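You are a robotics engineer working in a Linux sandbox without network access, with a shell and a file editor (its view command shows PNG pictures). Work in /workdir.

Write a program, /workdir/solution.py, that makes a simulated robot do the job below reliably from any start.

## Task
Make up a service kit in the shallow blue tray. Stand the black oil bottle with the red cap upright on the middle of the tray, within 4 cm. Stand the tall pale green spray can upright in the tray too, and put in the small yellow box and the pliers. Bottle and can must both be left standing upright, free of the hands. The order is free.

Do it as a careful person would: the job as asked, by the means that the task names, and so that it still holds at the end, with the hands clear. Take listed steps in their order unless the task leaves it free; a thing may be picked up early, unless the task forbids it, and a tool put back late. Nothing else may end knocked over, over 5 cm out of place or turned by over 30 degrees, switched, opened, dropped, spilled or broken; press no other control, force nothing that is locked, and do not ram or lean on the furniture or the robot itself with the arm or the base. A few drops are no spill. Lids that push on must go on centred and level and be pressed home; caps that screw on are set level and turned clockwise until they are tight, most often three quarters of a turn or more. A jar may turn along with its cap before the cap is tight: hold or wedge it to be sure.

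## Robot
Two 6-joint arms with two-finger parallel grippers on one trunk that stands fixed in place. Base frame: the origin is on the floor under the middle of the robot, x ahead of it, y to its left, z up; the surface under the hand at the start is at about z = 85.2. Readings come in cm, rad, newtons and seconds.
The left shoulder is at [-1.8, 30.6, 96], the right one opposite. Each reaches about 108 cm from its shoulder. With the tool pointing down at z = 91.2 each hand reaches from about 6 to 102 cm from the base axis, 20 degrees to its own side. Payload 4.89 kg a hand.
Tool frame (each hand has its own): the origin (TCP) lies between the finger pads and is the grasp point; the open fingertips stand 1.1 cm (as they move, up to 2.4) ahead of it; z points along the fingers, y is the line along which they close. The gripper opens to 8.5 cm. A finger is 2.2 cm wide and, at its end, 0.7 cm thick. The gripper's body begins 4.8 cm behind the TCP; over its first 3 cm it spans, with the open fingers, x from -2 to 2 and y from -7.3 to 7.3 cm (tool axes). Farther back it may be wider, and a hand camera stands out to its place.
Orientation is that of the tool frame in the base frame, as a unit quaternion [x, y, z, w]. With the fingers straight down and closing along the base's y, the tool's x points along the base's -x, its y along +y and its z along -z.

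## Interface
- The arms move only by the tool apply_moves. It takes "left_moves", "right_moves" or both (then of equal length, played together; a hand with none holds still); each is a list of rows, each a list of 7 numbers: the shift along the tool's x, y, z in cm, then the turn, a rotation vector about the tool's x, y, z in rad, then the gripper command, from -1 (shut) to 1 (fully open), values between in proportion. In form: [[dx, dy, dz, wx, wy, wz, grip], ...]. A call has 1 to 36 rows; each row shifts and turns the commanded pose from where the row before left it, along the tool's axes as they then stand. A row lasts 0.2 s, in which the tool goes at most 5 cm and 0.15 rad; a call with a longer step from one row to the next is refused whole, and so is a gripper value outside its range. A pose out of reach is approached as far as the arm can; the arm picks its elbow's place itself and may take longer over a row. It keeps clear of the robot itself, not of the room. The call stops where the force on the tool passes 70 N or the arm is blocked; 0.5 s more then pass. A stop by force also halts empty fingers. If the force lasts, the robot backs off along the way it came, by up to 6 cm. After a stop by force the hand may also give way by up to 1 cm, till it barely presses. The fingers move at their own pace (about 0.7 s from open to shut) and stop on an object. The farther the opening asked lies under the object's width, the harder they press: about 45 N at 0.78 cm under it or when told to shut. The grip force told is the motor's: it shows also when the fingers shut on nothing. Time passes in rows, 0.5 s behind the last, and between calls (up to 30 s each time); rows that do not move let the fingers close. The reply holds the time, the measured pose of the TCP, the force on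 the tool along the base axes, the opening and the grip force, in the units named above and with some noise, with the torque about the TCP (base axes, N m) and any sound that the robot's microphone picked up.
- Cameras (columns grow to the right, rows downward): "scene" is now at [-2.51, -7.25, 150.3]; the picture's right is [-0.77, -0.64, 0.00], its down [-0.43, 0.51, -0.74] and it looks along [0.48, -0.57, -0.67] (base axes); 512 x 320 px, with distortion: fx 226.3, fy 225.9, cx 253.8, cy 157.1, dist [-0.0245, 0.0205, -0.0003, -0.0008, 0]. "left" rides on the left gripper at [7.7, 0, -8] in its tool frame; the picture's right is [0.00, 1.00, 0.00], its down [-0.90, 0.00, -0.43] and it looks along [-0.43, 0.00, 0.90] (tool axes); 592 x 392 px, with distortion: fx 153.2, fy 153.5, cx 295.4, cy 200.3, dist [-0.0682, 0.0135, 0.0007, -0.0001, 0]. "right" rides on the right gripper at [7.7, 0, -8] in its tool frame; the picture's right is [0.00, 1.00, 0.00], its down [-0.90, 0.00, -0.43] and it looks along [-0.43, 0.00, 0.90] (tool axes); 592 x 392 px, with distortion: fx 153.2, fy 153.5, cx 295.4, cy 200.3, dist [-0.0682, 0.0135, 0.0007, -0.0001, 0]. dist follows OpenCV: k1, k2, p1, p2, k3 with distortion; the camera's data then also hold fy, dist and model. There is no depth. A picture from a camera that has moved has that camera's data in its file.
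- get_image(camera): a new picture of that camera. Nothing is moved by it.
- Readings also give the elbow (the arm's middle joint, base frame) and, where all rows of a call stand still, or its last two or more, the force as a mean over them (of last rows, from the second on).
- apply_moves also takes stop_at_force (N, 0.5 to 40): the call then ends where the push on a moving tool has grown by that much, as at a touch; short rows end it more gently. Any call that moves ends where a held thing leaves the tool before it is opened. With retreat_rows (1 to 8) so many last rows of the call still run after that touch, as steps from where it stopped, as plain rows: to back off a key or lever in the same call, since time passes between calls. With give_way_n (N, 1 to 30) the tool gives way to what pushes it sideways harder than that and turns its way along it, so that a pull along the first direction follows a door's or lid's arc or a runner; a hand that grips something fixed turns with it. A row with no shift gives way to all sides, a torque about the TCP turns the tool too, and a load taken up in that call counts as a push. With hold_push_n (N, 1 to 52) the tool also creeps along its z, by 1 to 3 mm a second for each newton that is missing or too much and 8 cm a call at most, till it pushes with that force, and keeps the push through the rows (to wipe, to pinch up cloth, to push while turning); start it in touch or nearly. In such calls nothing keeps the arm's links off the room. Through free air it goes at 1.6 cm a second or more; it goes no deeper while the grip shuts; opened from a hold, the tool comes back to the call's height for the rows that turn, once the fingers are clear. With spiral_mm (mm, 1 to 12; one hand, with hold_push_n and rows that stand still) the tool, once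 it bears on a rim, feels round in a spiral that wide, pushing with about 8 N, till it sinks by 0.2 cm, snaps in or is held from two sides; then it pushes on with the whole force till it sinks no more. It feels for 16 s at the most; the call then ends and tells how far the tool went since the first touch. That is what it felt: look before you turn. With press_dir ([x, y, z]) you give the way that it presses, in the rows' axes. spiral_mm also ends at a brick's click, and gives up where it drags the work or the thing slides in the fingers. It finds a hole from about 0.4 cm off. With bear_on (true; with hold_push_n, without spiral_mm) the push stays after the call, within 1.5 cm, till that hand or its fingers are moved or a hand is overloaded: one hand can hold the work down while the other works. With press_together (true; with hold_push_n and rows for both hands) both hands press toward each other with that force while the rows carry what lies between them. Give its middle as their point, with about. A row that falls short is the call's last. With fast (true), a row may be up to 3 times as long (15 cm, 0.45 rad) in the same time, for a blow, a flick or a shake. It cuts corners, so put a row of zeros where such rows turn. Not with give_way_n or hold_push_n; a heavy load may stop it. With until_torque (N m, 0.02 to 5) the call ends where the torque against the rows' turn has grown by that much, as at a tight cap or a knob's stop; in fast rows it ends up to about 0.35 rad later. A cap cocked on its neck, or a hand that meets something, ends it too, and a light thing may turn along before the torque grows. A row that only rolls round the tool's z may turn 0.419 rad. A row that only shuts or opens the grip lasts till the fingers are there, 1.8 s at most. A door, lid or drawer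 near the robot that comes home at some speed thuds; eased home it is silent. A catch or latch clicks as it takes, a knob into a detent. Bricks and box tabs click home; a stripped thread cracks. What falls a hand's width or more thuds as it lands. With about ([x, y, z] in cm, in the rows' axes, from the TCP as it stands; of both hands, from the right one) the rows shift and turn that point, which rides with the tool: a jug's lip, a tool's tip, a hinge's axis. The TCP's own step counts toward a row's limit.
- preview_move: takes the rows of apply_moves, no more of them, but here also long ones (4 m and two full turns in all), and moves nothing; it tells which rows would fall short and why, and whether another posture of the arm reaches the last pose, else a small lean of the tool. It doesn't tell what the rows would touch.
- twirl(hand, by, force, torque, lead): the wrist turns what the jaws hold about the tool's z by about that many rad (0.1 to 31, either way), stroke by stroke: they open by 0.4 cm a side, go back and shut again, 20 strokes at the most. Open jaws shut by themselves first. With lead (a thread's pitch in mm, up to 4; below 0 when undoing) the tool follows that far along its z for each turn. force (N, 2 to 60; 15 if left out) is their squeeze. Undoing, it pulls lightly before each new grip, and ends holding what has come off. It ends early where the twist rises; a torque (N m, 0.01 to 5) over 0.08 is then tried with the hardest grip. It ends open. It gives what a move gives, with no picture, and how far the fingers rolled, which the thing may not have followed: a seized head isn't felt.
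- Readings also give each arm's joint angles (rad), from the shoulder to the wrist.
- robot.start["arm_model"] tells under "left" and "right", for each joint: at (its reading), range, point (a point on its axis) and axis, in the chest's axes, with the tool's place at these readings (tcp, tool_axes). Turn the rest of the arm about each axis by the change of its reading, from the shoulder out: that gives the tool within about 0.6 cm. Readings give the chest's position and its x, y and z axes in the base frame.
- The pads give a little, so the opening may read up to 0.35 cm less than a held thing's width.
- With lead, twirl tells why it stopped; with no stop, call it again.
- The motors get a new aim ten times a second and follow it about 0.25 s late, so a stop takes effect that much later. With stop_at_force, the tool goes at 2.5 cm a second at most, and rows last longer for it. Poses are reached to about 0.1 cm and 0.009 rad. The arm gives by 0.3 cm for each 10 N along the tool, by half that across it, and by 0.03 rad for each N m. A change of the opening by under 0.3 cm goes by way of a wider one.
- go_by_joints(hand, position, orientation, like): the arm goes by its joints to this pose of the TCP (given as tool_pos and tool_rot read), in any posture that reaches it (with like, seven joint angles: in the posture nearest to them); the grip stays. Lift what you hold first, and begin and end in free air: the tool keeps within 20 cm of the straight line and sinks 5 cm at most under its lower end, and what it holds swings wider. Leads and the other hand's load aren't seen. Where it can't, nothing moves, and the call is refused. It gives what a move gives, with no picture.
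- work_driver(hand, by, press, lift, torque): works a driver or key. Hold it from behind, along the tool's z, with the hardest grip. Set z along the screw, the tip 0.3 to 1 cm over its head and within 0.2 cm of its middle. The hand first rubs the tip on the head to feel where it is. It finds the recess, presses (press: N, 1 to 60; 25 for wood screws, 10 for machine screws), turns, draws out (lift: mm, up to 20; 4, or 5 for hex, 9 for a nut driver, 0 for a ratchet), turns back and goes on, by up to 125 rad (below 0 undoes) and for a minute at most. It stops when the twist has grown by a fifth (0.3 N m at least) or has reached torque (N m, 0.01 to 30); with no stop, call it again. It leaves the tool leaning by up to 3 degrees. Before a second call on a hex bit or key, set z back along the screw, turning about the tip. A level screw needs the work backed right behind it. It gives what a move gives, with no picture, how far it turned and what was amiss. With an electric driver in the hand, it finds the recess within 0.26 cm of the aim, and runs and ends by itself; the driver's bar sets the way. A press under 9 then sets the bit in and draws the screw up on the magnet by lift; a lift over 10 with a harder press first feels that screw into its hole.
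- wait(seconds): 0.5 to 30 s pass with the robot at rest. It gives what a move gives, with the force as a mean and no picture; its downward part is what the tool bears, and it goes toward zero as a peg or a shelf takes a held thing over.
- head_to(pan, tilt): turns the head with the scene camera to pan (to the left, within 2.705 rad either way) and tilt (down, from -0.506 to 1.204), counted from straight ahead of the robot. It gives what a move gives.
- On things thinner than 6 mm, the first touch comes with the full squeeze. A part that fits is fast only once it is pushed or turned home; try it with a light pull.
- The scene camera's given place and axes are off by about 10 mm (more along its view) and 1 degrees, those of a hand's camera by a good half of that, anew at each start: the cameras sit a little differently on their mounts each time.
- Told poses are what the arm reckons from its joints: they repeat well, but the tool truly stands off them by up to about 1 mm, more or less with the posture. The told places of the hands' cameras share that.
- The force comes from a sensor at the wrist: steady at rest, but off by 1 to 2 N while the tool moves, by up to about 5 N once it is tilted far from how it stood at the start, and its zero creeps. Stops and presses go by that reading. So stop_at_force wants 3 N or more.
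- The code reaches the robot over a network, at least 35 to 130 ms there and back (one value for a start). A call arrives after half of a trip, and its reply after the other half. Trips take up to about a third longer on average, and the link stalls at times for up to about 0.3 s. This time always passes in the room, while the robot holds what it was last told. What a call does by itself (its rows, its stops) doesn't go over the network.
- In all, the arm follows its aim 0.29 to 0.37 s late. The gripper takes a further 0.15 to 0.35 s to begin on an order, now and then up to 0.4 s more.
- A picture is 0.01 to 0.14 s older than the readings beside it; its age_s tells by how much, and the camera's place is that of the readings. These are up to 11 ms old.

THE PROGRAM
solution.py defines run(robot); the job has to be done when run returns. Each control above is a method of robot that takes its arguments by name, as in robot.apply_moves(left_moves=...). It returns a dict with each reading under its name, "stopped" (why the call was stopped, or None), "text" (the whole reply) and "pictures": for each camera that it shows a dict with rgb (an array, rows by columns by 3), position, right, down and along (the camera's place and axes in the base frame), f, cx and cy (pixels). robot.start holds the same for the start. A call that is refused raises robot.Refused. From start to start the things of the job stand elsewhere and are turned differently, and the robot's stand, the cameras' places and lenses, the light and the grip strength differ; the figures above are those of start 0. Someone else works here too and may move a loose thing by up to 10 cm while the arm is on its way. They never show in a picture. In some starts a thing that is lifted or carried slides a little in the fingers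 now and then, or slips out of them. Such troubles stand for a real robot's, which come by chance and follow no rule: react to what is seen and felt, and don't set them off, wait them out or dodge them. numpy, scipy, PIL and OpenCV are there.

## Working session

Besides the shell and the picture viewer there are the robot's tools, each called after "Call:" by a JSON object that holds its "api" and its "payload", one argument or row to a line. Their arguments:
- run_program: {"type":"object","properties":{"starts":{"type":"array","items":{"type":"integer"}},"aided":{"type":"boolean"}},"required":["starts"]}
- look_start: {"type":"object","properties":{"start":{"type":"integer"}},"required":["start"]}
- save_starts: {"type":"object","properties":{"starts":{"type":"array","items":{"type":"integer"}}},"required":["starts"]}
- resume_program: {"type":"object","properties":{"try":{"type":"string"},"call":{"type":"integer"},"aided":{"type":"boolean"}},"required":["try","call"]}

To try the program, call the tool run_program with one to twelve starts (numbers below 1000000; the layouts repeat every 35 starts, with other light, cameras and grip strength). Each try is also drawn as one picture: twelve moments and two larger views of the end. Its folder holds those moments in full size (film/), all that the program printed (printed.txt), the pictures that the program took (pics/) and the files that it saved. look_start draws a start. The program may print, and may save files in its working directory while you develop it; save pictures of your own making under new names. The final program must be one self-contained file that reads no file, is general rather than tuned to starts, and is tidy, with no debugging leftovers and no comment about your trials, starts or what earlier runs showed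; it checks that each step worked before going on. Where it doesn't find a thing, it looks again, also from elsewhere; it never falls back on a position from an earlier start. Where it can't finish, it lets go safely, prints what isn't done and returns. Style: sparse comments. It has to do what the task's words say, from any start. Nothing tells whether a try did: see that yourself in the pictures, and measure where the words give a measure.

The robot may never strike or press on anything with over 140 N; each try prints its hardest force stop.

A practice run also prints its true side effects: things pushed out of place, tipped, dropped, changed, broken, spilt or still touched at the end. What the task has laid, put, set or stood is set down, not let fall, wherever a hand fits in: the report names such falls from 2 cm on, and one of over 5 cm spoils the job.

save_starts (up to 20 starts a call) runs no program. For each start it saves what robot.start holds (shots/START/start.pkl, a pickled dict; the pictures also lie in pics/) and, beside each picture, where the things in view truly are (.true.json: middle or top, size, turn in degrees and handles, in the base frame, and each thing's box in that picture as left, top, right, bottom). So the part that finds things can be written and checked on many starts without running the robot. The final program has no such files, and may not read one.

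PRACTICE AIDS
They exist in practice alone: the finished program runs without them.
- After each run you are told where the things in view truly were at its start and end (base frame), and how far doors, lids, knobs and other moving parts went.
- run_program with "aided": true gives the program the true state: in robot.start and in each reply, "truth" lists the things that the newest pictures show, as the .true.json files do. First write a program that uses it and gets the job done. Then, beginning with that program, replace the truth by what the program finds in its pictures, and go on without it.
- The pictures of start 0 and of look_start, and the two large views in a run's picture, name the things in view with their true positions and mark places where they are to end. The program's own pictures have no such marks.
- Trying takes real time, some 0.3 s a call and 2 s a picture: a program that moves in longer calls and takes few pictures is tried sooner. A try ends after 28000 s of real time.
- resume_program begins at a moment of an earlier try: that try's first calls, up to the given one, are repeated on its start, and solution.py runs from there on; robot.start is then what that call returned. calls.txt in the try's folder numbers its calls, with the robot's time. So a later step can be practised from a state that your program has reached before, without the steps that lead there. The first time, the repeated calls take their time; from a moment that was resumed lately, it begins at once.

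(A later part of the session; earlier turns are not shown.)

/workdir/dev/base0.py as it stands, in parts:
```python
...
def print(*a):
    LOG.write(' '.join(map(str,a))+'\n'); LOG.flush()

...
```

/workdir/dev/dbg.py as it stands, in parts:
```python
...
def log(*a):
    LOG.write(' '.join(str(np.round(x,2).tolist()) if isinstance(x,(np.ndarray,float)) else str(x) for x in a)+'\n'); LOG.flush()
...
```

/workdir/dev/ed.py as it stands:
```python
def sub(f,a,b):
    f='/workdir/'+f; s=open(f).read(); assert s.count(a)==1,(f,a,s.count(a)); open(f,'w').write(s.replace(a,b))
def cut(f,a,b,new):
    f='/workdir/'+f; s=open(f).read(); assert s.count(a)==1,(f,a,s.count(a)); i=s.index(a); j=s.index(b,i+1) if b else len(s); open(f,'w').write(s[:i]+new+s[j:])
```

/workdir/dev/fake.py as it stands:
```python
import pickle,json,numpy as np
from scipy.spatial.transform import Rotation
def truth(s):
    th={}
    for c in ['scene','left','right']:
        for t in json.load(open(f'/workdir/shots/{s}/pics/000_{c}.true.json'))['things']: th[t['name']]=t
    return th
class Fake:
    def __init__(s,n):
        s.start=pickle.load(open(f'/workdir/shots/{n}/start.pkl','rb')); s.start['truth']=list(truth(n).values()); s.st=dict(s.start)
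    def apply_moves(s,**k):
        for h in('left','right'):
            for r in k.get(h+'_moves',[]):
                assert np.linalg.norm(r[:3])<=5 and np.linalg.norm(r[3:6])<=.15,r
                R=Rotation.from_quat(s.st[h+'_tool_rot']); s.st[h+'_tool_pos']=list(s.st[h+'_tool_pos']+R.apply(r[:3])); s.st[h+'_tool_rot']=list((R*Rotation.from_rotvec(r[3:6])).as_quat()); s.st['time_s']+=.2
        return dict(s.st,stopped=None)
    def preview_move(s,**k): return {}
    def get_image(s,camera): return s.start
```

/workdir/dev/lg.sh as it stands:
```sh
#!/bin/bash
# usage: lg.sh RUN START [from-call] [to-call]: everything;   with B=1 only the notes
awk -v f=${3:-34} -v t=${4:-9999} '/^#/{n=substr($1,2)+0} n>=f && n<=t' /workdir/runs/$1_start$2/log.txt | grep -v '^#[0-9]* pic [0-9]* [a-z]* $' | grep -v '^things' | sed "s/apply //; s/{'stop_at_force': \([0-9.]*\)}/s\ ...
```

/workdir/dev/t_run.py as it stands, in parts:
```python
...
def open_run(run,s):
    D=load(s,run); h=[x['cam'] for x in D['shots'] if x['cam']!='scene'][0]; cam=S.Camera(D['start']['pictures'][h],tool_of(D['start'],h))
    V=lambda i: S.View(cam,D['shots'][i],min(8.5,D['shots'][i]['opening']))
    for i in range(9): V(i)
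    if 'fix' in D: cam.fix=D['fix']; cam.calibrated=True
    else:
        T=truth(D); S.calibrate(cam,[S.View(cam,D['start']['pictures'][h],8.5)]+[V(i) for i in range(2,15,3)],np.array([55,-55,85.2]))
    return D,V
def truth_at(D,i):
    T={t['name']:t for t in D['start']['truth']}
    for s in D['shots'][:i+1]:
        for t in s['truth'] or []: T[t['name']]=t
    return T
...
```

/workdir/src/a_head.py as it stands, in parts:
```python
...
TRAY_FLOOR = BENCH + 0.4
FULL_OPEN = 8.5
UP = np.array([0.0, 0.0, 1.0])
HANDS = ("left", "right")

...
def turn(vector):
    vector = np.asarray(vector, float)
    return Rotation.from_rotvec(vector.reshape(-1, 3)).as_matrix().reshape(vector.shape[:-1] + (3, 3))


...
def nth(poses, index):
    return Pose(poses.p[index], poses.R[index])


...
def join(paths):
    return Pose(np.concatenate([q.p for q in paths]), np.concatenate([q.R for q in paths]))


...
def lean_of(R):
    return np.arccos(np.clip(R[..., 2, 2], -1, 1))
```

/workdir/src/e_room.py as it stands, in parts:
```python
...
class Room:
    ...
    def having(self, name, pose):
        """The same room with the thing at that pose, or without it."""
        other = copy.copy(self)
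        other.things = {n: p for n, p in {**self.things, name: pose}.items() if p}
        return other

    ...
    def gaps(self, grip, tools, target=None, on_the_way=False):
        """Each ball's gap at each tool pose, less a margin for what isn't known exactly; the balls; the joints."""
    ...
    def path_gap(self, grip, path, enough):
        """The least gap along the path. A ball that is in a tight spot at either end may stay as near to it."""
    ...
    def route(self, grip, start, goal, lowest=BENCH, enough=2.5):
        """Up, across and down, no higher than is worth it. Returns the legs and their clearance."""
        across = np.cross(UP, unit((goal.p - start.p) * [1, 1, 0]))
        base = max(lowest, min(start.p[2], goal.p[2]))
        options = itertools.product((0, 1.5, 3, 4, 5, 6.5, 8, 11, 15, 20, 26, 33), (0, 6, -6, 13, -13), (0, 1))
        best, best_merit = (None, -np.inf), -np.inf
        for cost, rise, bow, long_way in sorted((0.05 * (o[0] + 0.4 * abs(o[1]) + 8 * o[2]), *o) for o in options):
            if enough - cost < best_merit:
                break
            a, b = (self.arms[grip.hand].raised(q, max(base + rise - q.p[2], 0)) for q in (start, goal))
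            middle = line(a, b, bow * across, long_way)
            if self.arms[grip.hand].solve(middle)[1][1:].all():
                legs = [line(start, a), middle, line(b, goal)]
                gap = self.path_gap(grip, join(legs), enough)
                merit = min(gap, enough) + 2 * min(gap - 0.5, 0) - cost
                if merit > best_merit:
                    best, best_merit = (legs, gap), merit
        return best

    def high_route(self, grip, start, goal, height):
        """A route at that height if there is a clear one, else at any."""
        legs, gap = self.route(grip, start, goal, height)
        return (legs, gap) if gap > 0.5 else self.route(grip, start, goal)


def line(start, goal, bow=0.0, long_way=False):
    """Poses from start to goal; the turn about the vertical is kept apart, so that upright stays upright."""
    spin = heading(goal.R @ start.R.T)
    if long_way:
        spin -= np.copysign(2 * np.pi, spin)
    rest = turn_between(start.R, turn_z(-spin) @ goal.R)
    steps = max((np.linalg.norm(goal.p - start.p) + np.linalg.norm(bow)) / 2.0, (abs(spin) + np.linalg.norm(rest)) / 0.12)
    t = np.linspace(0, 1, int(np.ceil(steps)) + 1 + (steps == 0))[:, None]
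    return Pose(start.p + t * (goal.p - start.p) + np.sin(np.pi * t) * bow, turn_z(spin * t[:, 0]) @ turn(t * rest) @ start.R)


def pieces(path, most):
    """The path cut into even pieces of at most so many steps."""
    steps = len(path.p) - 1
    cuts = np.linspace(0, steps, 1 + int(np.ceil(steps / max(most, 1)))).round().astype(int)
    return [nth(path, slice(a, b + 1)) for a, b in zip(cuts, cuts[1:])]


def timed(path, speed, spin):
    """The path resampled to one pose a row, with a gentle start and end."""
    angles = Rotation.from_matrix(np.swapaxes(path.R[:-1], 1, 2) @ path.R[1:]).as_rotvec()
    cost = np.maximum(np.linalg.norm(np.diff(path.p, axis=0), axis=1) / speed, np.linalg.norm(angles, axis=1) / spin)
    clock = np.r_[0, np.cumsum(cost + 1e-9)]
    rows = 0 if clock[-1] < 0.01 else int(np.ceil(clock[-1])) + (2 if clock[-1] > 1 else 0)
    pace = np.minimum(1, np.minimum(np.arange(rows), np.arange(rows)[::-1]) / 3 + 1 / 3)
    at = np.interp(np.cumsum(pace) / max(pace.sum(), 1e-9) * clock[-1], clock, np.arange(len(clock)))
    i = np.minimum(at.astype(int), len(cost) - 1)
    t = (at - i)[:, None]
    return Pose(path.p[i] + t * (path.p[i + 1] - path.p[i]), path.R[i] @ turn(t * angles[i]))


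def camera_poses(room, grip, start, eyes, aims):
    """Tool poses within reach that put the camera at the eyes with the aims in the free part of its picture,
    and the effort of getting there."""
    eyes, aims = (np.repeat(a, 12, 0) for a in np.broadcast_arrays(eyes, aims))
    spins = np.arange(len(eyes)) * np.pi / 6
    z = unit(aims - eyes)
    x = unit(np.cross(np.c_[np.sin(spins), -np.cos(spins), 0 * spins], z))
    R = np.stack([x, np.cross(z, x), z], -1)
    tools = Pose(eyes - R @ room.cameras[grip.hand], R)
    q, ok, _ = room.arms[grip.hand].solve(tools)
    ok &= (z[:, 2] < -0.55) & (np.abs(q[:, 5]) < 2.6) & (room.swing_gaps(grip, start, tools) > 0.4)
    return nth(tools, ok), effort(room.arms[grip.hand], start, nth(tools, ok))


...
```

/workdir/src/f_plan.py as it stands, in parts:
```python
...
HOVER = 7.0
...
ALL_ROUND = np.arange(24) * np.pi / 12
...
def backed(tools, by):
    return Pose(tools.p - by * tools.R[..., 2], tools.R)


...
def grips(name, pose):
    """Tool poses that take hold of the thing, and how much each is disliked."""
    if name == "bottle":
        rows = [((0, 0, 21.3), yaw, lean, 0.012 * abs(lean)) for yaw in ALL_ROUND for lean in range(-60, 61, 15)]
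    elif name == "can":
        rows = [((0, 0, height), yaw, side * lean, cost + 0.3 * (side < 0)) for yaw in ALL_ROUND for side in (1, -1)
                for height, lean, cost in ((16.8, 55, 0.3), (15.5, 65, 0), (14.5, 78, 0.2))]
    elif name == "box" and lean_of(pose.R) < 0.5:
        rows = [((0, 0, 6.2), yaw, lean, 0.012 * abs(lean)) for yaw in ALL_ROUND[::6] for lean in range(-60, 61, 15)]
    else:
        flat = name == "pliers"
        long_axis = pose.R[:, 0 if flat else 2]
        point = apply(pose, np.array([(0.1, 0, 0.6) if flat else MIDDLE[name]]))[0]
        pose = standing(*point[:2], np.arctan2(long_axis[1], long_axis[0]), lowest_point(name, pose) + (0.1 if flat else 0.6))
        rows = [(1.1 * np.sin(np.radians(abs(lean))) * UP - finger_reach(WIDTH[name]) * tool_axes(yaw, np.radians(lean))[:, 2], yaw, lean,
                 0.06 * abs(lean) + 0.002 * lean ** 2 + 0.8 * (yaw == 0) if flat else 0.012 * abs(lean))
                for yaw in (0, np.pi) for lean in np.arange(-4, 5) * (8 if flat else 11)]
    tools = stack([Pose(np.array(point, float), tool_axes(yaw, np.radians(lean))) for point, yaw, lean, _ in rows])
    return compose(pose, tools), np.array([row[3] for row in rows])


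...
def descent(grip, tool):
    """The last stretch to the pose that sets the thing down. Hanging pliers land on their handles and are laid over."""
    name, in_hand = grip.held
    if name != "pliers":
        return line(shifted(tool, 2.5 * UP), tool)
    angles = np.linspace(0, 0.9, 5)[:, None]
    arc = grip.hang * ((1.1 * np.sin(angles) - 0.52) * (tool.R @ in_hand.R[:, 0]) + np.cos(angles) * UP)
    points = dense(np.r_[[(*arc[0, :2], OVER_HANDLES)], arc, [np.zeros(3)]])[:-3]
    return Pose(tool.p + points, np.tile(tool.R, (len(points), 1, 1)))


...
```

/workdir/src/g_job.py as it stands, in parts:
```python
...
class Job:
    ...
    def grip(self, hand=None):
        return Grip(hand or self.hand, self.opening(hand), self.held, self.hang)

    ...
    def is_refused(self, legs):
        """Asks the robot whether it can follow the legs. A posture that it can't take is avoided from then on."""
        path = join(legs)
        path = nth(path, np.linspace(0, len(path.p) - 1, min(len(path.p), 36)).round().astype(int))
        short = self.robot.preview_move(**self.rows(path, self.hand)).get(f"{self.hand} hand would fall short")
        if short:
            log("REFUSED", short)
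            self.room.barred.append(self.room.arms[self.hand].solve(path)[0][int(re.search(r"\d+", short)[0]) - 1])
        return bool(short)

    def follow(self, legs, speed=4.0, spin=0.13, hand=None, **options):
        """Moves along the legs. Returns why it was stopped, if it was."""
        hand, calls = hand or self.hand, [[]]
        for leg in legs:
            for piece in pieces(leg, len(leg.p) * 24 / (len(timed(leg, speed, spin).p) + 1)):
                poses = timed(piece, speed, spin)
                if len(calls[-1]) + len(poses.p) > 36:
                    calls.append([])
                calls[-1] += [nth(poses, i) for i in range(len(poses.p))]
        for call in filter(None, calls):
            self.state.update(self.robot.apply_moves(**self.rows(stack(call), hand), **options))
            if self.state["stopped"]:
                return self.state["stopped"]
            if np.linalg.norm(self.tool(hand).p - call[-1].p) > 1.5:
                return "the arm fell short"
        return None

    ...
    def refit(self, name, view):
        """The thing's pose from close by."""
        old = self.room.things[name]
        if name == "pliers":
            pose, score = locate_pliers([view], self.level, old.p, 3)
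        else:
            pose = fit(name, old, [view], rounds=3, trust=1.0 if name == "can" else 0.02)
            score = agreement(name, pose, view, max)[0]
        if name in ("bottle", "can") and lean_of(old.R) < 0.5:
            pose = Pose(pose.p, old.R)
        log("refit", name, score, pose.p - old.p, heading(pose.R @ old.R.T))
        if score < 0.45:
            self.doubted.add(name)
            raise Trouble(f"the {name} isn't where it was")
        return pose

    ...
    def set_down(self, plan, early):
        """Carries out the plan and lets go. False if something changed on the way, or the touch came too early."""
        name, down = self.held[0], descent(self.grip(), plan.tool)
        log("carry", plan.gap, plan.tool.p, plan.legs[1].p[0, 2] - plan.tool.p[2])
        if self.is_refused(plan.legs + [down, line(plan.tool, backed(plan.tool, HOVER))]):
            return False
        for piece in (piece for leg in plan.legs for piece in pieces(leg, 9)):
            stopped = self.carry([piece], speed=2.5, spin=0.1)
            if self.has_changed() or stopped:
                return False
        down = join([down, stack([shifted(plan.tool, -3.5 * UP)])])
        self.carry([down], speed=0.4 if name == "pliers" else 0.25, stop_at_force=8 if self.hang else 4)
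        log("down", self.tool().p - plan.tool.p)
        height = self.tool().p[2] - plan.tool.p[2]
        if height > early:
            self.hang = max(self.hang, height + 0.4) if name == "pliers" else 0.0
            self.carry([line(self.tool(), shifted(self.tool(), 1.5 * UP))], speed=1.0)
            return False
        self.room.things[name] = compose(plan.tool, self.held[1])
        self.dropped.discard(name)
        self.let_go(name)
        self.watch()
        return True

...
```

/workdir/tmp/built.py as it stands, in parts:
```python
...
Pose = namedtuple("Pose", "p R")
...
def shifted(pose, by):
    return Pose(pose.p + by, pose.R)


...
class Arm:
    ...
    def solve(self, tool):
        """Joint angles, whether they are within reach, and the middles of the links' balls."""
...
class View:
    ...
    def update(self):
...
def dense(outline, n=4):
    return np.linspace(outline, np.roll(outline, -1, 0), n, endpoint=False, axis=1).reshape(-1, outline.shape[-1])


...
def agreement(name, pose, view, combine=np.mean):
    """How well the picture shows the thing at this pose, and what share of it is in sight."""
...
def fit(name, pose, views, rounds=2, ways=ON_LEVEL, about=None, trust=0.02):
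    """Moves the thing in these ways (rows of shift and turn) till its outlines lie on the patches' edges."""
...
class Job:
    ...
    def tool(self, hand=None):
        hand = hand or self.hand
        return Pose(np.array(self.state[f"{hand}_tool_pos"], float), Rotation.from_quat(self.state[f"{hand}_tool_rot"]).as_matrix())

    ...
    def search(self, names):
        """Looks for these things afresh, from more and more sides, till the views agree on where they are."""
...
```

View /workdir/v/m.png

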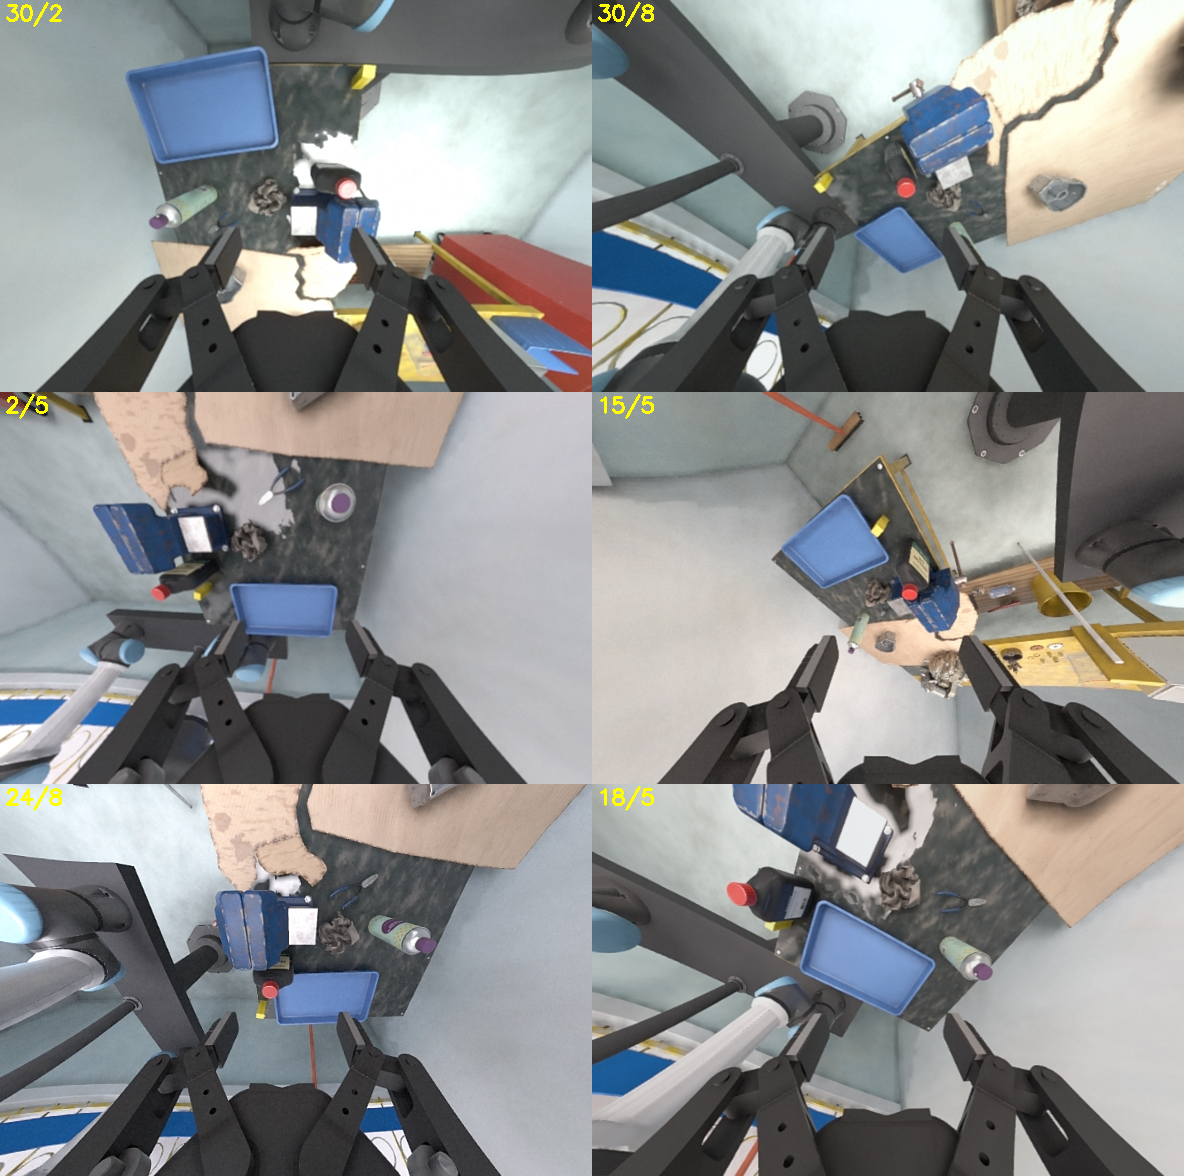

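```bash
cd /workdir && grep -h "^carry\|^REFUSED\|^options\|^refit can\|^down" runs/021_start2/log.txt | cut -c1-330 | head -40; grep -n "^things" runs/021_start2/log.txt | cut -c1-260 | head -5; dev/lg.sh 021 24 55 200 | cut -c1-180
```

```text
options 0.0 pliers 1.19 [0.08, -0.11, -0.99]
carry 1.25 [34.3, -45.01, 88.24] 19.5
down [0.04, 0.01, 0.03]
options 0.0 box 1.05 [0.69, -0.14, -0.71]
carry 1.02 [38.02, -68.42, 91.85] 5.5
down [0.01, -0.1, 0.25]
options 0.0 can 0.97 [0.41, -0.81, -0.42]
refit can 0.6 [-0.59, 1.55, 0.0] 0.0
refit can 0.63 [-0.05, -0.02, 0.0] 0.0
refit can 0.72 [0.83, -1.5, 0.0] 0.0
options 0.0 can 0.97 [0.29, -0.86, -0.42]
refit can 0.94 [-0.03, -0.18, 0.0] 0.0
refit can 0.91 [-0.01, -0.0, 0.0] 0.0
refit can 0.89 [-0.07, -0.03, 0.0] 0.0
carry 0.48 [31.01, -70.06, 101.16] 10.5
REFUSED row 35, 36 (row 35: the arm would meet the robot's body; short by 1.4 cm and 0.0 rad; no clear posture reaches the last pose from here; it does with the tool turned by [-0.035, -0.105, 0.244] rad about the base axes)
carry -0.21 [31.0, -68.56, 101.16] 9.0
REFUSED row 34, 35, 36 (row 34: the arm would meet the robot's body; short by 1.1 cm and 0.0 rad; no clear posture reaches the last pose from here; it does with the tool turned by [-0.035, -0.105, 0.244] rad about the base axes)
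carry -0.41 [31.0, -68.56, 101.16] 4.0
REFUSED row 34, 35, 36 (row 34: the arm would meet the robot's body; short by 1.0 cm and 0.0 rad; no clear posture reaches the last pose from here; it does with the tool turned by [-0.035, -0.105, 0.244] rad about the base axes)
carry -0.41 [31.0, -68.56, 101.16] 4.0
REFUSED row 34, 35, 36 (row 34: the arm would meet the robot's body; short by 1.0 cm and 0.0 rad; no clear posture reaches the last pose from here; it does with the tool turned by [-0.035, -0.105, 0.244] rad about the base axes)
carry -0.41 [31.0, -68.56, 101.16] 4.0
REFUSED row 34, 35, 36 (row 34: the arm would meet the robot's body; short by 1.0 cm and 0.0 rad; no clear posture reaches the last pose from here; it does with the tool turned by [-0.035, -0.105, 0.244] rad about the base axes)
carry -0.41 [31.0, -68.56, 101.16] 4.0
REFUSED row 34, 35, 36 (row 34: the arm would meet the robot's body; short by 1.0 cm and 0.0 rad; no clear posture reaches the last pose from here; it does with the tool turned by [-0.035, -0.105, 0.244] rad about the base axes)
carry -0.41 [31.0, -68.56, 101.16] 4.0
REFUSED row 34, 35, 36 (row 34: the arm would meet the robot's body; short by 1.0 cm and 0.0 rad; no clear posture reaches the last pose from here; it does with the tool turned by [-0.035, -0.105, 0.244] rad about the base axes)
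carry -0.41 [31.0, -68.56, 101.16] 4.0
REFUSED row 34, 35, 36 (row 34: the arm would meet the robot's body; short by 1.0 cm and 0.0 rad; no clear posture reaches the last pose from here; it does with the tool turned by [-0.035, -0.105, 0.244] rad about the base axes)
carry -0.41 [31.0, -68.56, 101.16] 4.0
REFUSED row 34, 35, 36 (row 34: the arm would meet the robot's body; short by 1.0 cm and 0.0 rad; no clear posture reaches the last pose from here; it does with the tool turned by [-0.035, -0.105, 0.244] rad about the base axes)
carry 2.84 [69.98, -71.09, 100.7] 2.5
down [-0.04, 0.02, 0.06]
options 0.0 can 0.97 [0.3, -0.86, -0.42]
refit can 0.58 [-0.59, 1.8, 0.0] 0.0
options 0.08 bottle 1.02 [-0.26, -0.43, -0.87]
carry 1.23 [30.95, -56.37, 107.24] 5.5
down [-0.03, -0.08, -0.01]
options 0.08 can 0.12 [-0.5, -0.65, -0.57]
34:things {'tray': [30.97, -56.5, 85.2, 1.58, 0.0], 'bottle': [50.08, -25.96, 85.2, 1.54, 0.0], 'box': [40.78, -24.89, 85.2, 1.38, 0.0], 'can': [69.86, -71.02, 85.2, 0.73, 0.0], 'pliers': [72.41, -53.76, 85.2, 2.18, 0.0]}
73:things {'tray': [30.97, -56.5, 85.2, 1.58, 0.0], 'bottle': [50.08, -25.96, 85.2, 1.54, 0.0], 'box': [40.78, -24.89, 85.2, 1.38, 0.0], 'can': [69.86, -71.02, 85.2, 0.73, 0.0], 'pliers': [33.9, -44.98, 85.6, 0.01, 0.0]}
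113:things {'tray': [30.97, -56.5, 85.2, 1.58, 0.0], 'bottle': [50.08, -25.96, 85.2, 1.54, 0.0], 'box': [38.04, -68.46, 85.6, -0.52, 0.0], 'can': [69.86, -71.02, 85.2, 0.73, 0.0], 'pliers': [33.9, -44.98, 85.6, 0.01, 0.0]}
130:things {'tray': [30.97, -56.5, 85.2, 1.58, 0.0], 'bottle': [50.08, -25.96, 85.2, 1.54, 0.0], 'box': [38.04, -68.46, 85.6, -0.52, 0.0], 'can': [69.21, -69.49, 85.2, 0.73, 0.0], 'pliers': [33.9, -44.98, 85.6, 0.01, 0.0]}
203:things {'tray': [30.97, -56.5, 85.2, 1.58, 0.0], 'bottle': [50.08, -25.96, 85.2, 1.54, 0.0], 'box': [38.04, -68.46, 85.6, -0.52, 0.0], 'can': [69.96, -71.02, 85.14, -0.19, 0.0], 'pliers': [33.9, -44.98, 85.6, 0.01, 0.0]}
#56 t=119.4 l 9  p [92.73,48.43,106.39] o 1.88 F [0.5,0.0,-2.1] q1 -0.2  
#57 pic 21 left SLID pliers [2.3,1.7,-3.1]
#58 t=122.3 l 9  p [86.08,34.02,106.29] o 1.88 F [-0.1,0.8,-2.3] q1 -0.0  
#59 pic 22 left SLID pliers [1.9,2.3,-3.6]
#60 t=124.9 l 8  p [80.46,21.24,106.29] o 1.85 F [0.2,0.9,-1.9] q1 0.18  
#61 pic 23 left SLID pliers [1.4,2.7,-4.3]
#62 t=127.7 l 9  p [73.81,6.71,106.43] o 1.85 F [-0.6,0.3,-2.4] q1 0.39  
#63 pic 24 left SLID pliers [0.7,3.0,-4.3]
#64 t=129.8 l 5  p [73.78,6.73,101.4] o 1.85 F [-0.4,0.5,-2.1] q1 0.39  
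#65 pic 25 left SLID pliers [0.7,3.0,-4.3]
#66 t=132.3 l 35 s4 p [73.86,6.66,99.41] o 1.85 F [-0.7,0.8,-2.0] q1 0.39 TOUCH8 
down [0.05,-0.05,11.05]
#67 t=133.9 l 4  p [73.81,6.69,100.91] o 1.85 F [-0.4,0.2,-2.4] q1 0.39  
#68 pic 26 left SLID pliers [0.6,2.9,-4.3]
carry 1.1 [73.81,6.71,88.36] 13.0
#70 t=135.4 l 1  p [73.81,6.67,101.35] o 1.85 F [-0.5,-0.2,-2.7] q1 0.39  
#71 pic 27 left SLID pliers [0.6,2.9,-4.2]
#72 t=137.4 l 5  p [72.44,0.91,101.33] o 1.85 F [-0.2,0.5,-2.1] q1 0.46  
#73 pic 28 left SLID pliers [0.7,3.0,-4.2]
#74 pic 29 left SLID pliers [0.7,3.0,-4.2]
#75 t=143.2 l 31 s8 p [73.79,6.33,98.77] o 1.85 F [-0.3,0.4,-1.1] q1 0.39 TOUCH24 
down [-0.02,-0.38,10.41]
#76 t=144.9 l 4  p [73.73,6.24,100.16] o 1.85 F [-0.4,0.3,-2.5] q1 0.4  
#77 pic 30 left SLID pliers [0.3,2.1,-4.0]
#79 t=146.3 l 1  p [73.73,6.25,101.38] o 1.85 F [-0.2,0.2,-2.9] q1 0.4  
#80 pic 31 left SLID pliers [0.4,2.0,-4.0]
#81 t=148.3 l 5  p [72.47,0.93,101.3] o 1.85 F [-0.2,0.6,-2.2] q1 0.46  
#82 pic 32 left SLID pliers [0.4,2.1,-4.0]
#83 pic 33 left SLID pliers [0.4,2.0,-4.0]
#84 t=155.8 l 31 s8 p [74.33,9.07,96.96] o 1.85 F [0.1,1.3,1.1] q1 0.36  
#85 t=160.0 l 16 s4 p [74.35,9.03,92.88] o 1.85 F [-0.2,0.8,-0.3] q1 0.36  
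#86 t=161.8 l 22 s4 p [74.28,9.01,92.24] o 0.0 F [-1.0,0.1,0.2] q1 0.36 stopped in row 6 (left hand): the held thing left the tool; the commanded pose is now the measured one 
#87 t=163.8 l 3  p [74.28,9.02,92.26] o 3.8 F [-0.44,0.4,0.08] q1 0.36  
#88 t=166.1 l 7  p [73.78,7.16,99.02] o 3.8 F [-0.1,0.4,-0.4] q1 0.38  
#89 t=172.8 l 17 s10 p [73.81,7.21,113.2] o 3.8 F [-0.3,0.5,-0.5] q1 0.38  
```

```bash
cd /workdir && cat > dev/t_refit.py <<'E'
from t_run import *
import glob,re
name=sys.argv[1]; key=dict(can='parts cleaner can',bottle='lid',box='yellow spark plug box')[name]
for d in sorted(glob.glob('/workdir/runs/02*_start*')):
    run,s=re.search(r'(\d+)_start(\d+)',d).groups(); L=open(d+'/log.txt').read().split('\n'); pic=None; D=None
    for l in L:
        m=re.match(r'#\d+ pic (\d+)',l)
        if m: pic=int(m[1])
        if l.startswith('refit '+name):
            sh=eval(re.search(r'\[.*\]',l)[0])
            if np.linalg.norm(sh)<.6: continue
            if D is None: D,V=open_run(run,int(s))
            v=V(pic); old=S.Pose(*D['shots'][pic]['things'][name]); t=np.array(truth_at(D,pic)[key]['centre']); new=S.shifted(old,np.array(sh))
            print(run,s,pic,'err old %.1f new %.1f'%(np.linalg.norm((old.p-t)[:2]),np.linalg.norm((new.p-t)[:2])),'score old %.2f/%.2f new %.2f/%.2f'%(S.agreement(name,old,v,max)[0],S.agreement(name,old,v)[0],S.agreement(name,new,v,max)[0],S.agreement(name,new,v)[0]),'dist %.1f'%np.linalg.norm((v.tool.p-t)[:2]))
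E
cd dev && python t_refit.py can; python t_refit.py bottle
```

```text
020 15 41 err old 0.4 new 1.5 score old 0.81/0.43 new 0.68/0.38 dist 0.4
020 15 75 err old 0.4 new 1.6 score old 0.80/0.44 new 0.67/0.40 dist 0.4
021 2 40 err old 0.1 new 1.8 score old 0.70/0.59 new 0.60/0.51 dist 6.4
021 2 42 err old 1.8 new 0.2 score old 0.60/0.50 new 0.72/0.58 dist 5.0
021 2 64 err old 0.1 new 1.9 score old 0.70/0.61 new 0.58/0.50 dist 6.3
```

```bash
cd /workdir && cp -r src tmp/src_021 && cd dev && python - <<'E'
from ed import *
cut('src/e_room.py','def timed(path, speed, spin):','def camera_poses','''def timed(path, speed, spin):
    """The path resampled to one pose a row, in runs that fit into a call, each with a gentle start and end."""
    angles = Rotation.from_matrix(np.swapaxes(path.R[:-1], 1, 2) @ path.R[1:]).as_rotvec()
    cost = np.maximum(np.linalg.norm(np.diff(path.p, axis=0), axis=1) / speed, np.linalg.norm(angles, axis=1) / spin)
    clock = np.r_[0, np.cumsum(cost + 1e-9)]
    runs = int(np.ceil((clock[-1] - 0.01) / (MOST_ROWS - 3)))
    for run in range(runs):
        rows = np.arange(int(np.ceil(clock[-1] / runs)) + (2 if clock[-1] > 1 else 0))
        pace = np.minimum(np.minimum(rows, rows[::-1]) + 1, 3)
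        at = np.interp((run + np.cumsum(pace) / pace.sum()) * clock[-1] / runs, clock, np.arange(len(clock)))
        i = np.minimum(at.astype(int), len(cost) - 1)
        t = (at - i)[:, None]
        yield Pose(path.p[i] + t * (path.p[i + 1] - path.p[i]), path.R[i] @ turn(t * angles[i]))


''')
sub('src/a_head.py','FULL_OPEN = 8.5\n','FULL_OPEN = 8.5\nMOST_ROWS = 36\n')
cut('src/g_job.py','        hand, calls = hand or self.hand, [[]]','            if self.state["stopped"]:','''        hand, calls = hand or self.hand, []
        for poses in (poses for leg in legs for poses in timed(leg, speed, spin)):
            calls.append(join([calls.pop(), poses]) if calls and len(calls[-1].p) + len(poses.p) <= MOST_ROWS else poses)
        for call in calls:
            self.state.update(self.robot.apply_moves(**self.rows(call, hand), **options))
''')
sub('src/g_job.py','call[-1].p) > 1.5','call.p[-1]) > 1.5')
sub('src/g_job.py','min(len(path.p), 36))','min(len(path.p), MOST_ROWS))')
sub('src/g_job.py','''            self.room.barred.append(self.room.arms[self.hand].solve(path)[0][int(re.search(r"\\d+", short)[0]) - 1])
''','''            rows = np.int32(re.findall(r"\\d+", short.split("(")[0])) - 1
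            self.room.barred += list(self.room.arms[self.hand].solve(path)[0][rows[[0, -1]]])
''')
sub('src/g_job.py','"""Asks the robot whether it can follow the legs. A posture that it can\'t take is avoided from then on."""','"""Asks the robot whether it can follow the legs. Postures that it can\'t take are avoided from then on."""')
sub('src/e_room.py','(0, 1.5, 3, 4, 5, 6.5, 8, 11, 15, 20, 26, 33)','(0, 1.2, 2.3, 3.5, 5, 6.5, 8, 11, 15, 20, 26, 33)')
sub('src/e_room.py','''        return (legs, gap) if gap > 0.5 else self.route(grip, start, goal)
''','''        return (legs, gap) if gap > 0.5 else self.route(grip, start, goal)

    def lowered(self, grip, legs):
        """The same route, kept low wherever there is room: what is carried low can't fall far."""
        start, middle, goal = nth(legs[0], 0), legs[1], nth(legs[2], -1)
        needed = np.minimum(self.gaps(grip, middle, on_the_way=True)[0], 2.4) - 0.1
        drops, steps = np.zeros(len(middle.p)), np.arange(len(middle.p))
        for drop in np.arange(0, 30, 0.5):
            clear = (self.gaps(grip, shifted(middle, -(drop + 0.5) * UP), on_the_way=True)[0] > needed).all(1)
            drops[clear & (drops == drop)] += 0.5
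            if drops.max() <= drop:
                break
        drops[-1] = min(drops[-1], middle.p[-1, 2] - goal.p[2])
        drops = (drops + 1.5 * np.abs(steps[:, None] - steps)).min(1)
        middle = shifted(middle, -drops[:, None] * UP)
        low = [line(start, nth(middle, 0)), middle, line(nth(middle, -1), goal)]
        return low if self.path_gap(grip, join(low), 1.0) > min(self.path_gap(grip, join(legs), 1.0), 1.0) - 0.2 else legs
''')
sub('src/g_job.py','''        if self.is_refused(plan.legs + [down, line(plan.tool, backed(plan.tool, HOVER))]):
            return False
        for piece in (piece for leg in plan.legs for piece in pieces(leg, 9)):
''','''        legs = plan.legs if name == "pliers" else self.room.having(name, None).lowered(self.grip(), plan.legs)
        log("heights", np.round(join(legs).p[:, 2] - plan.tool.p[2] + 0.4, 1))
        if self.is_refused(legs + [down, line(plan.tool, backed(plan.tool, HOVER))]):
            return False
        for piece in (piece for leg in legs for piece in pieces(leg, 9)):
''')
sub('src/g_job.py','stop_at_force=8 if self.hang else 4','stop_at_force=14 if self.hang else 4')
sub('src/g_job.py','max(self.hang, height + 0.4)','max(self.hang, height)')
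cut('src/f_plan.py','    angles = np.linspace(0, 0.9, 5)[:, None]','    points = dense(','''    share = np.linspace(0, 1, 5)[:, None]
    arc = grip.hang * ((share - 0.55) * (tool.R @ in_hand.R[:, 0]) + (1 - share ** 2 / 3) * UP)
''')
sub('src/g_job.py','''            pose = fit(name, old, [view], rounds=3, trust=1.0 if name == "can" else 0.02)
            score = agreement(name, pose, view, max)[0]
''','''            pose = fit(name, old, [view], rounds=3, trust=1.0 if name == "can" else 0.02)
            if agreement(name, pose, view)[0] < agreement(name, old, view)[0] - 0.025:
                pose = old
            score = agreement(name, pose, view, max)[0]
''')
cut('src/f_plan.py','    elif name == "can":\n','    elif name == "box" and','''    elif name == "can":
        upright = (16.8, 55, 0.4), (15.5, 65, 0.1), (13.0, 72, 0), (14.5, 80, 0.3)
        yaws, holds = (ALL_ROUND, upright) if lean_of(pose.R) < 0.5 else (ALL_ROUND[6::12], [(11.0, lean, 0) for lean in (66, 74, 82, 90)])
        rows = [((0, 0, height), yaw, side * lean, cost + 0.3 * (side < 0)) for yaw in yaws for side in (1, -1) for height, lean, cost in holds]
''')
E
cd .. && python dev/mk.py && sed -n 1,60p dev/t_plan.py
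```

```text
1640 lines
from t_find import *
import fake,copy
CL=pickle.load(open('/workdir/tmp/clutter.pkl','rb'))
def setup(s):
    r=fake.Fake(s); T=fake.truth(s); P=true_poses(T)
    if s==15: P['pliers']=pliers_pose(dict(centre=[90,38,0],yaw=-90))
    if s in (15,24): c=CL[s]
    else:
        c=copy.copy(CL[34]); sh=np.array([0,T['sliding vice jaw']['centre'][1]+24.3,0]); c.origin=c.origin+sh; c.bench=c.bench+sh[:2]
    j=S.Job(r); j.take_stock=lambda v:None; j.room.things=P; j.prepare(); j.room.clutter=c
    j.room.fence(np.concatenate([j.known_free,[(*p.p[:2],15) for p in P.values()],np.c_[c.bench,np.full(len(c.bench),5)]]))
    return j
def desc(t): return 'lean %3.0f dir %4.0f'%(np.degrees(np.arctan2(t.R[2,0],-t.R[2,2])),np.degrees(np.arctan2(-t.R[0,1],t.R[1,1]))+180 )
def sim(j,verbose=True):
    room=j.room; start=j.tool(); out=[]; todo=list(S.ORDER); worst=9
    while todo:
        t=time.time(); lack,n,p=S.plan_order(room,j.hand,start,todo,-1.0)
        if not p: out.append('NO PLAN %s'%todo); worst=-9; break
        todo.remove(n); g=S.Grip(j.hand,S.WIDTH[n],(n,S.compose(S.invert(p.tool),room.things[n])))
        c=S.plan_carry(room,g,S.shifted(p.tool,S.UP)); room.things[n]=S.compose(c.tool,g.held[1]); start=S.backed(c.tool,S.HOVER)
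        loc=room.things['tray'].R.T@(S.apply(room.things[n],np.array([S.MIDDLE[n]]))[0]-room.things['tray'].p); worst=min(worst,p.gap)
        out.append('%s g%.1f l%.0f h%.0f (%.0f,%.0f) %.0fs'%(n[:3],p.gap,np.degrees(np.arctan2(p.tool.R[2,0],-p.tool.R[2,2])),c.legs[1].p[0,2]-c.tool.p[2],loc[0],loc[1],time.time()-t))
    return worst,' | '.join(out)
if __name__=='__main__':
    for s in map(int,sys.argv[1:]): print(s,sim(setup(s))[1],flush=True)
```

```bash
cd /workdir/dev && sed -i "s/out.append('%s g%.1f l%.0f h%.0f (%.0f,%.0f) %.0fs'%(n\[:3\],p.gap,/out.append('%s z%.0f g%.1f l%.0f h%.0f (%.0f,%.0f) %.0fs'%(n[:3],p.tool.p[2]-85.2,p.gap,/" t_plan.py && (OMP_NUM_THREADS=1 timeout 560 python t_plan.py $(seq 0 2 34) > ../tmp/pa.txt 2>&1 & OMP_NUM_THREADS=1 timeout 560 python t_plan.py $(seq 1 2 33) > ../tmp/pb.txt 2>&1; wait); cat ../tmp/pa.txt ../tmp/pb.txt | sort -n | sed 's/ ([-0-9]*,[-0-9]*)//g'
```

```text
0 pli z3 g0.8 l-24 h20 11s | box z6 g1.1 l-15 h5 8s | can z13 g1.1 l72 h5 4s | bot z21 g1.1 l-30 h5 1s
1 pli z2 g1.0 l0 h20 13s | box z6 g1.1 l45 h5 9s | can z17 g0.9 l55 h10 5s | bot z21 g1.1 l-30 h5 1s
2 pli z3 g1.0 l8 h20 11s | box z6 g1.1 l-45 h5 7s | can z16 g1.0 l65 h10 5s | bot z21 g1.1 l-45 h5 2s
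3 pli z2 g1.0 l0 h20 13s | box z6 g1.1 l45 h5 9s | can z17 g1.7 l55 h10 4s | bot z21 g1.1 l-30 h5 1s
4 pli z2 g1.0 l0 h20 9s | box z6 g1.1 l0 h5 9s | can z16 g1.1 l65 h5 4s | bot z21 g1.1 l30 h5 1s
5 pli z3 g0.9 l-8 h18 14s | box z6 g1.1 l0 h5 11s | can z17 g0.5 l55 h5 8s | bot z21 g1.1 l0 h5 0s
6 pli z3 g0.9 l8 h16 8s | box z6 g1.1 l45 h5 7s | can z17 g0.6 l55 h10 5s | bot z21 g1.1 l30 h5 1s
7 box z6 g1.0 l45 h5 43s | can z17 g1.1 l55 h10 26s | pli z3 g1.2 l8 h18 4s | bot z21 g1.1 l-30 h5 1s
8 pli z3 g1.0 l-24 h20 9s | box z6 g1.1 l-15 h5 7s | can z13 g1.1 l72 h5 5s | bot z21 g1.1 l30 h5 1s
9 pli z2 g0.9 l0 h16 16s | box z6 g1.0 l30 h5 16s | can z17 g1.1 l55 h5 5s | bot z21 g1.1 l15 h5 0s
10 pli z3 g1.9 l16 h24 16s | box z6 g1.1 l45 h5 8s | can z16 g1.7 l65 h10 6s | bot z21 g1.1 l30 h5 1s
11 pli z2 g1.0 l0 h20 12s | box z6 g1.1 l0 h5 9s | can z16 g1.0 l65 h5 5s | bot z21 g1.1 l30 h5 1s
12 pli z3 g0.5 l16 h21 11s | box z6 g1.1 l45 h5 6s | can z13 g1.1 l72 h5 3s | bot z21 g1.1 l30 h5 1s
13 pli z3 g1.0 l-16 h20 8s | box z6 g0.3 l0 h5 5s | can z17 g1.1 l55 h5 3s | bot z21 g0.9 l30 h5 1s
14 pli z3 g0.8 l8 h20 11s | box z6 g1.1 l45 h5 8s | can z17 g1.1 l55 h5 4s | bot z21 g1.1 l30 h5 1s
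15 can z17 g1.8 l-55 h8 103s | pli z3 g0.6 l-8 h20 19s | bot z21 g0.8 l-30 h5 13s | box z6 g0.1 l0 h5 4s
16 pli z3 g1.8 l8 h21 17s | box z6 g1.1 l45 h5 13s | can z13 g0.6 l72 h5 7s | bot z21 g1.1 l15 h5 1s
17 pli z3 g1.0 l-24 h21 10s | box z6 g1.1 l-15 h5 5s | can z16 g0.8 l65 h5 3s | bot z21 g1.1 l45 h5 0s
18 pli z3 g0.3 l-32 h18 10s | box z6 g0.3 l-30 h6 8s | can z16 g1.1 l65 h5 5s | bot z21 g1.1 l15 h5 1s
19 pli z2 g1.0 l0 h20 9s | box z6 g1.1 l45 h5 5s | can z17 g1.1 l55 h5 2s | bot z21 g1.1 l15 h5 0s
20 pli z3 g0.9 l16 h20 12s | box z6 g1.1 l-45 h5 9s | can z13 g1.1 l72 h5 6s | bot z21 g1.1 l30 h5 1s
21 box z6 g1.0 l45 h5 5s | pli z3 g0.9 l8 h16 4s | can z17 g0.9 l55 h10 4s | bot z21 g1.1 l30 h5 1s
22 pli z2 g1.0 l0 h20 11s | box z6 g1.1 l45 h5 7s | can z17 g1.7 l55 h10 5s | bot z21 g1.1 l-30 h5 1s
23 pli z2 g1.0 l0 h20 13s | box z6 g1.1 l-15 h5 8s | can z17 g1.1 l55 h5 4s | bot z21 g1.1 l30 h5 1s
24 pli z3 g1.0 l-16 h20 11s | box z6 g1.1 l0 h5 6s | can z17 g1.1 l55 h5 2s | bot z21 g1.1 l15 h5 0s
25 pli z3 g1.0 l-16 h20 10s | box z6 g1.0 l-15 h5 7s | can z13 g1.1 l72 h5 5s | bot z21 g1.1 l30 h5 1s
26 pli z3 g1.0 l16 h20 10s | box z6 g1.0 l-15 h5 6s | can z13 g1.1 l72 h5 4s | bot z21 g1.0 l30 h5 1s
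27 pli z2 g1.0 l0 h20 11s | box z6 g0.9 l-15 h5 7s | can z17 g1.1 l55 h5 4s | bot z21 g1.1 l30 h5 2s
28 box z6 g1.0 l30 h5 10s | pli z2 g0.9 l0 h16 8s | can z17 g1.1 l55 h5 6s | bot z21 g1.1 l0 h5 0s
29 pli z2 g1.4 l0 h21 13s | box z6 g1.1 l30 h5 9s | can z17 g1.1 l55 h5 5s | bot z21 g1.1 l0 h5 1s
30 pli z3 g0.3 l16 h21 16s | box z6 g0.1 l15 h5 14s | can z13 g0.9 l72 h5 5s | bot z21 g0.6 l0 h5 1s
32 box z6 g1.0 l15 h5 17s | can z16 g1.1 l65 h5 11s | pli z3 g0.5 l8 h21 8s | bot z21 g1.1 l30 h5 1s
34 can z13 g0.7 l72 h5 29s | pli z3 g0.9 l8 h16 9s | bot z21 g1.0 l30 h5 7s | box z6 g0.4 l0 h5 3s
```

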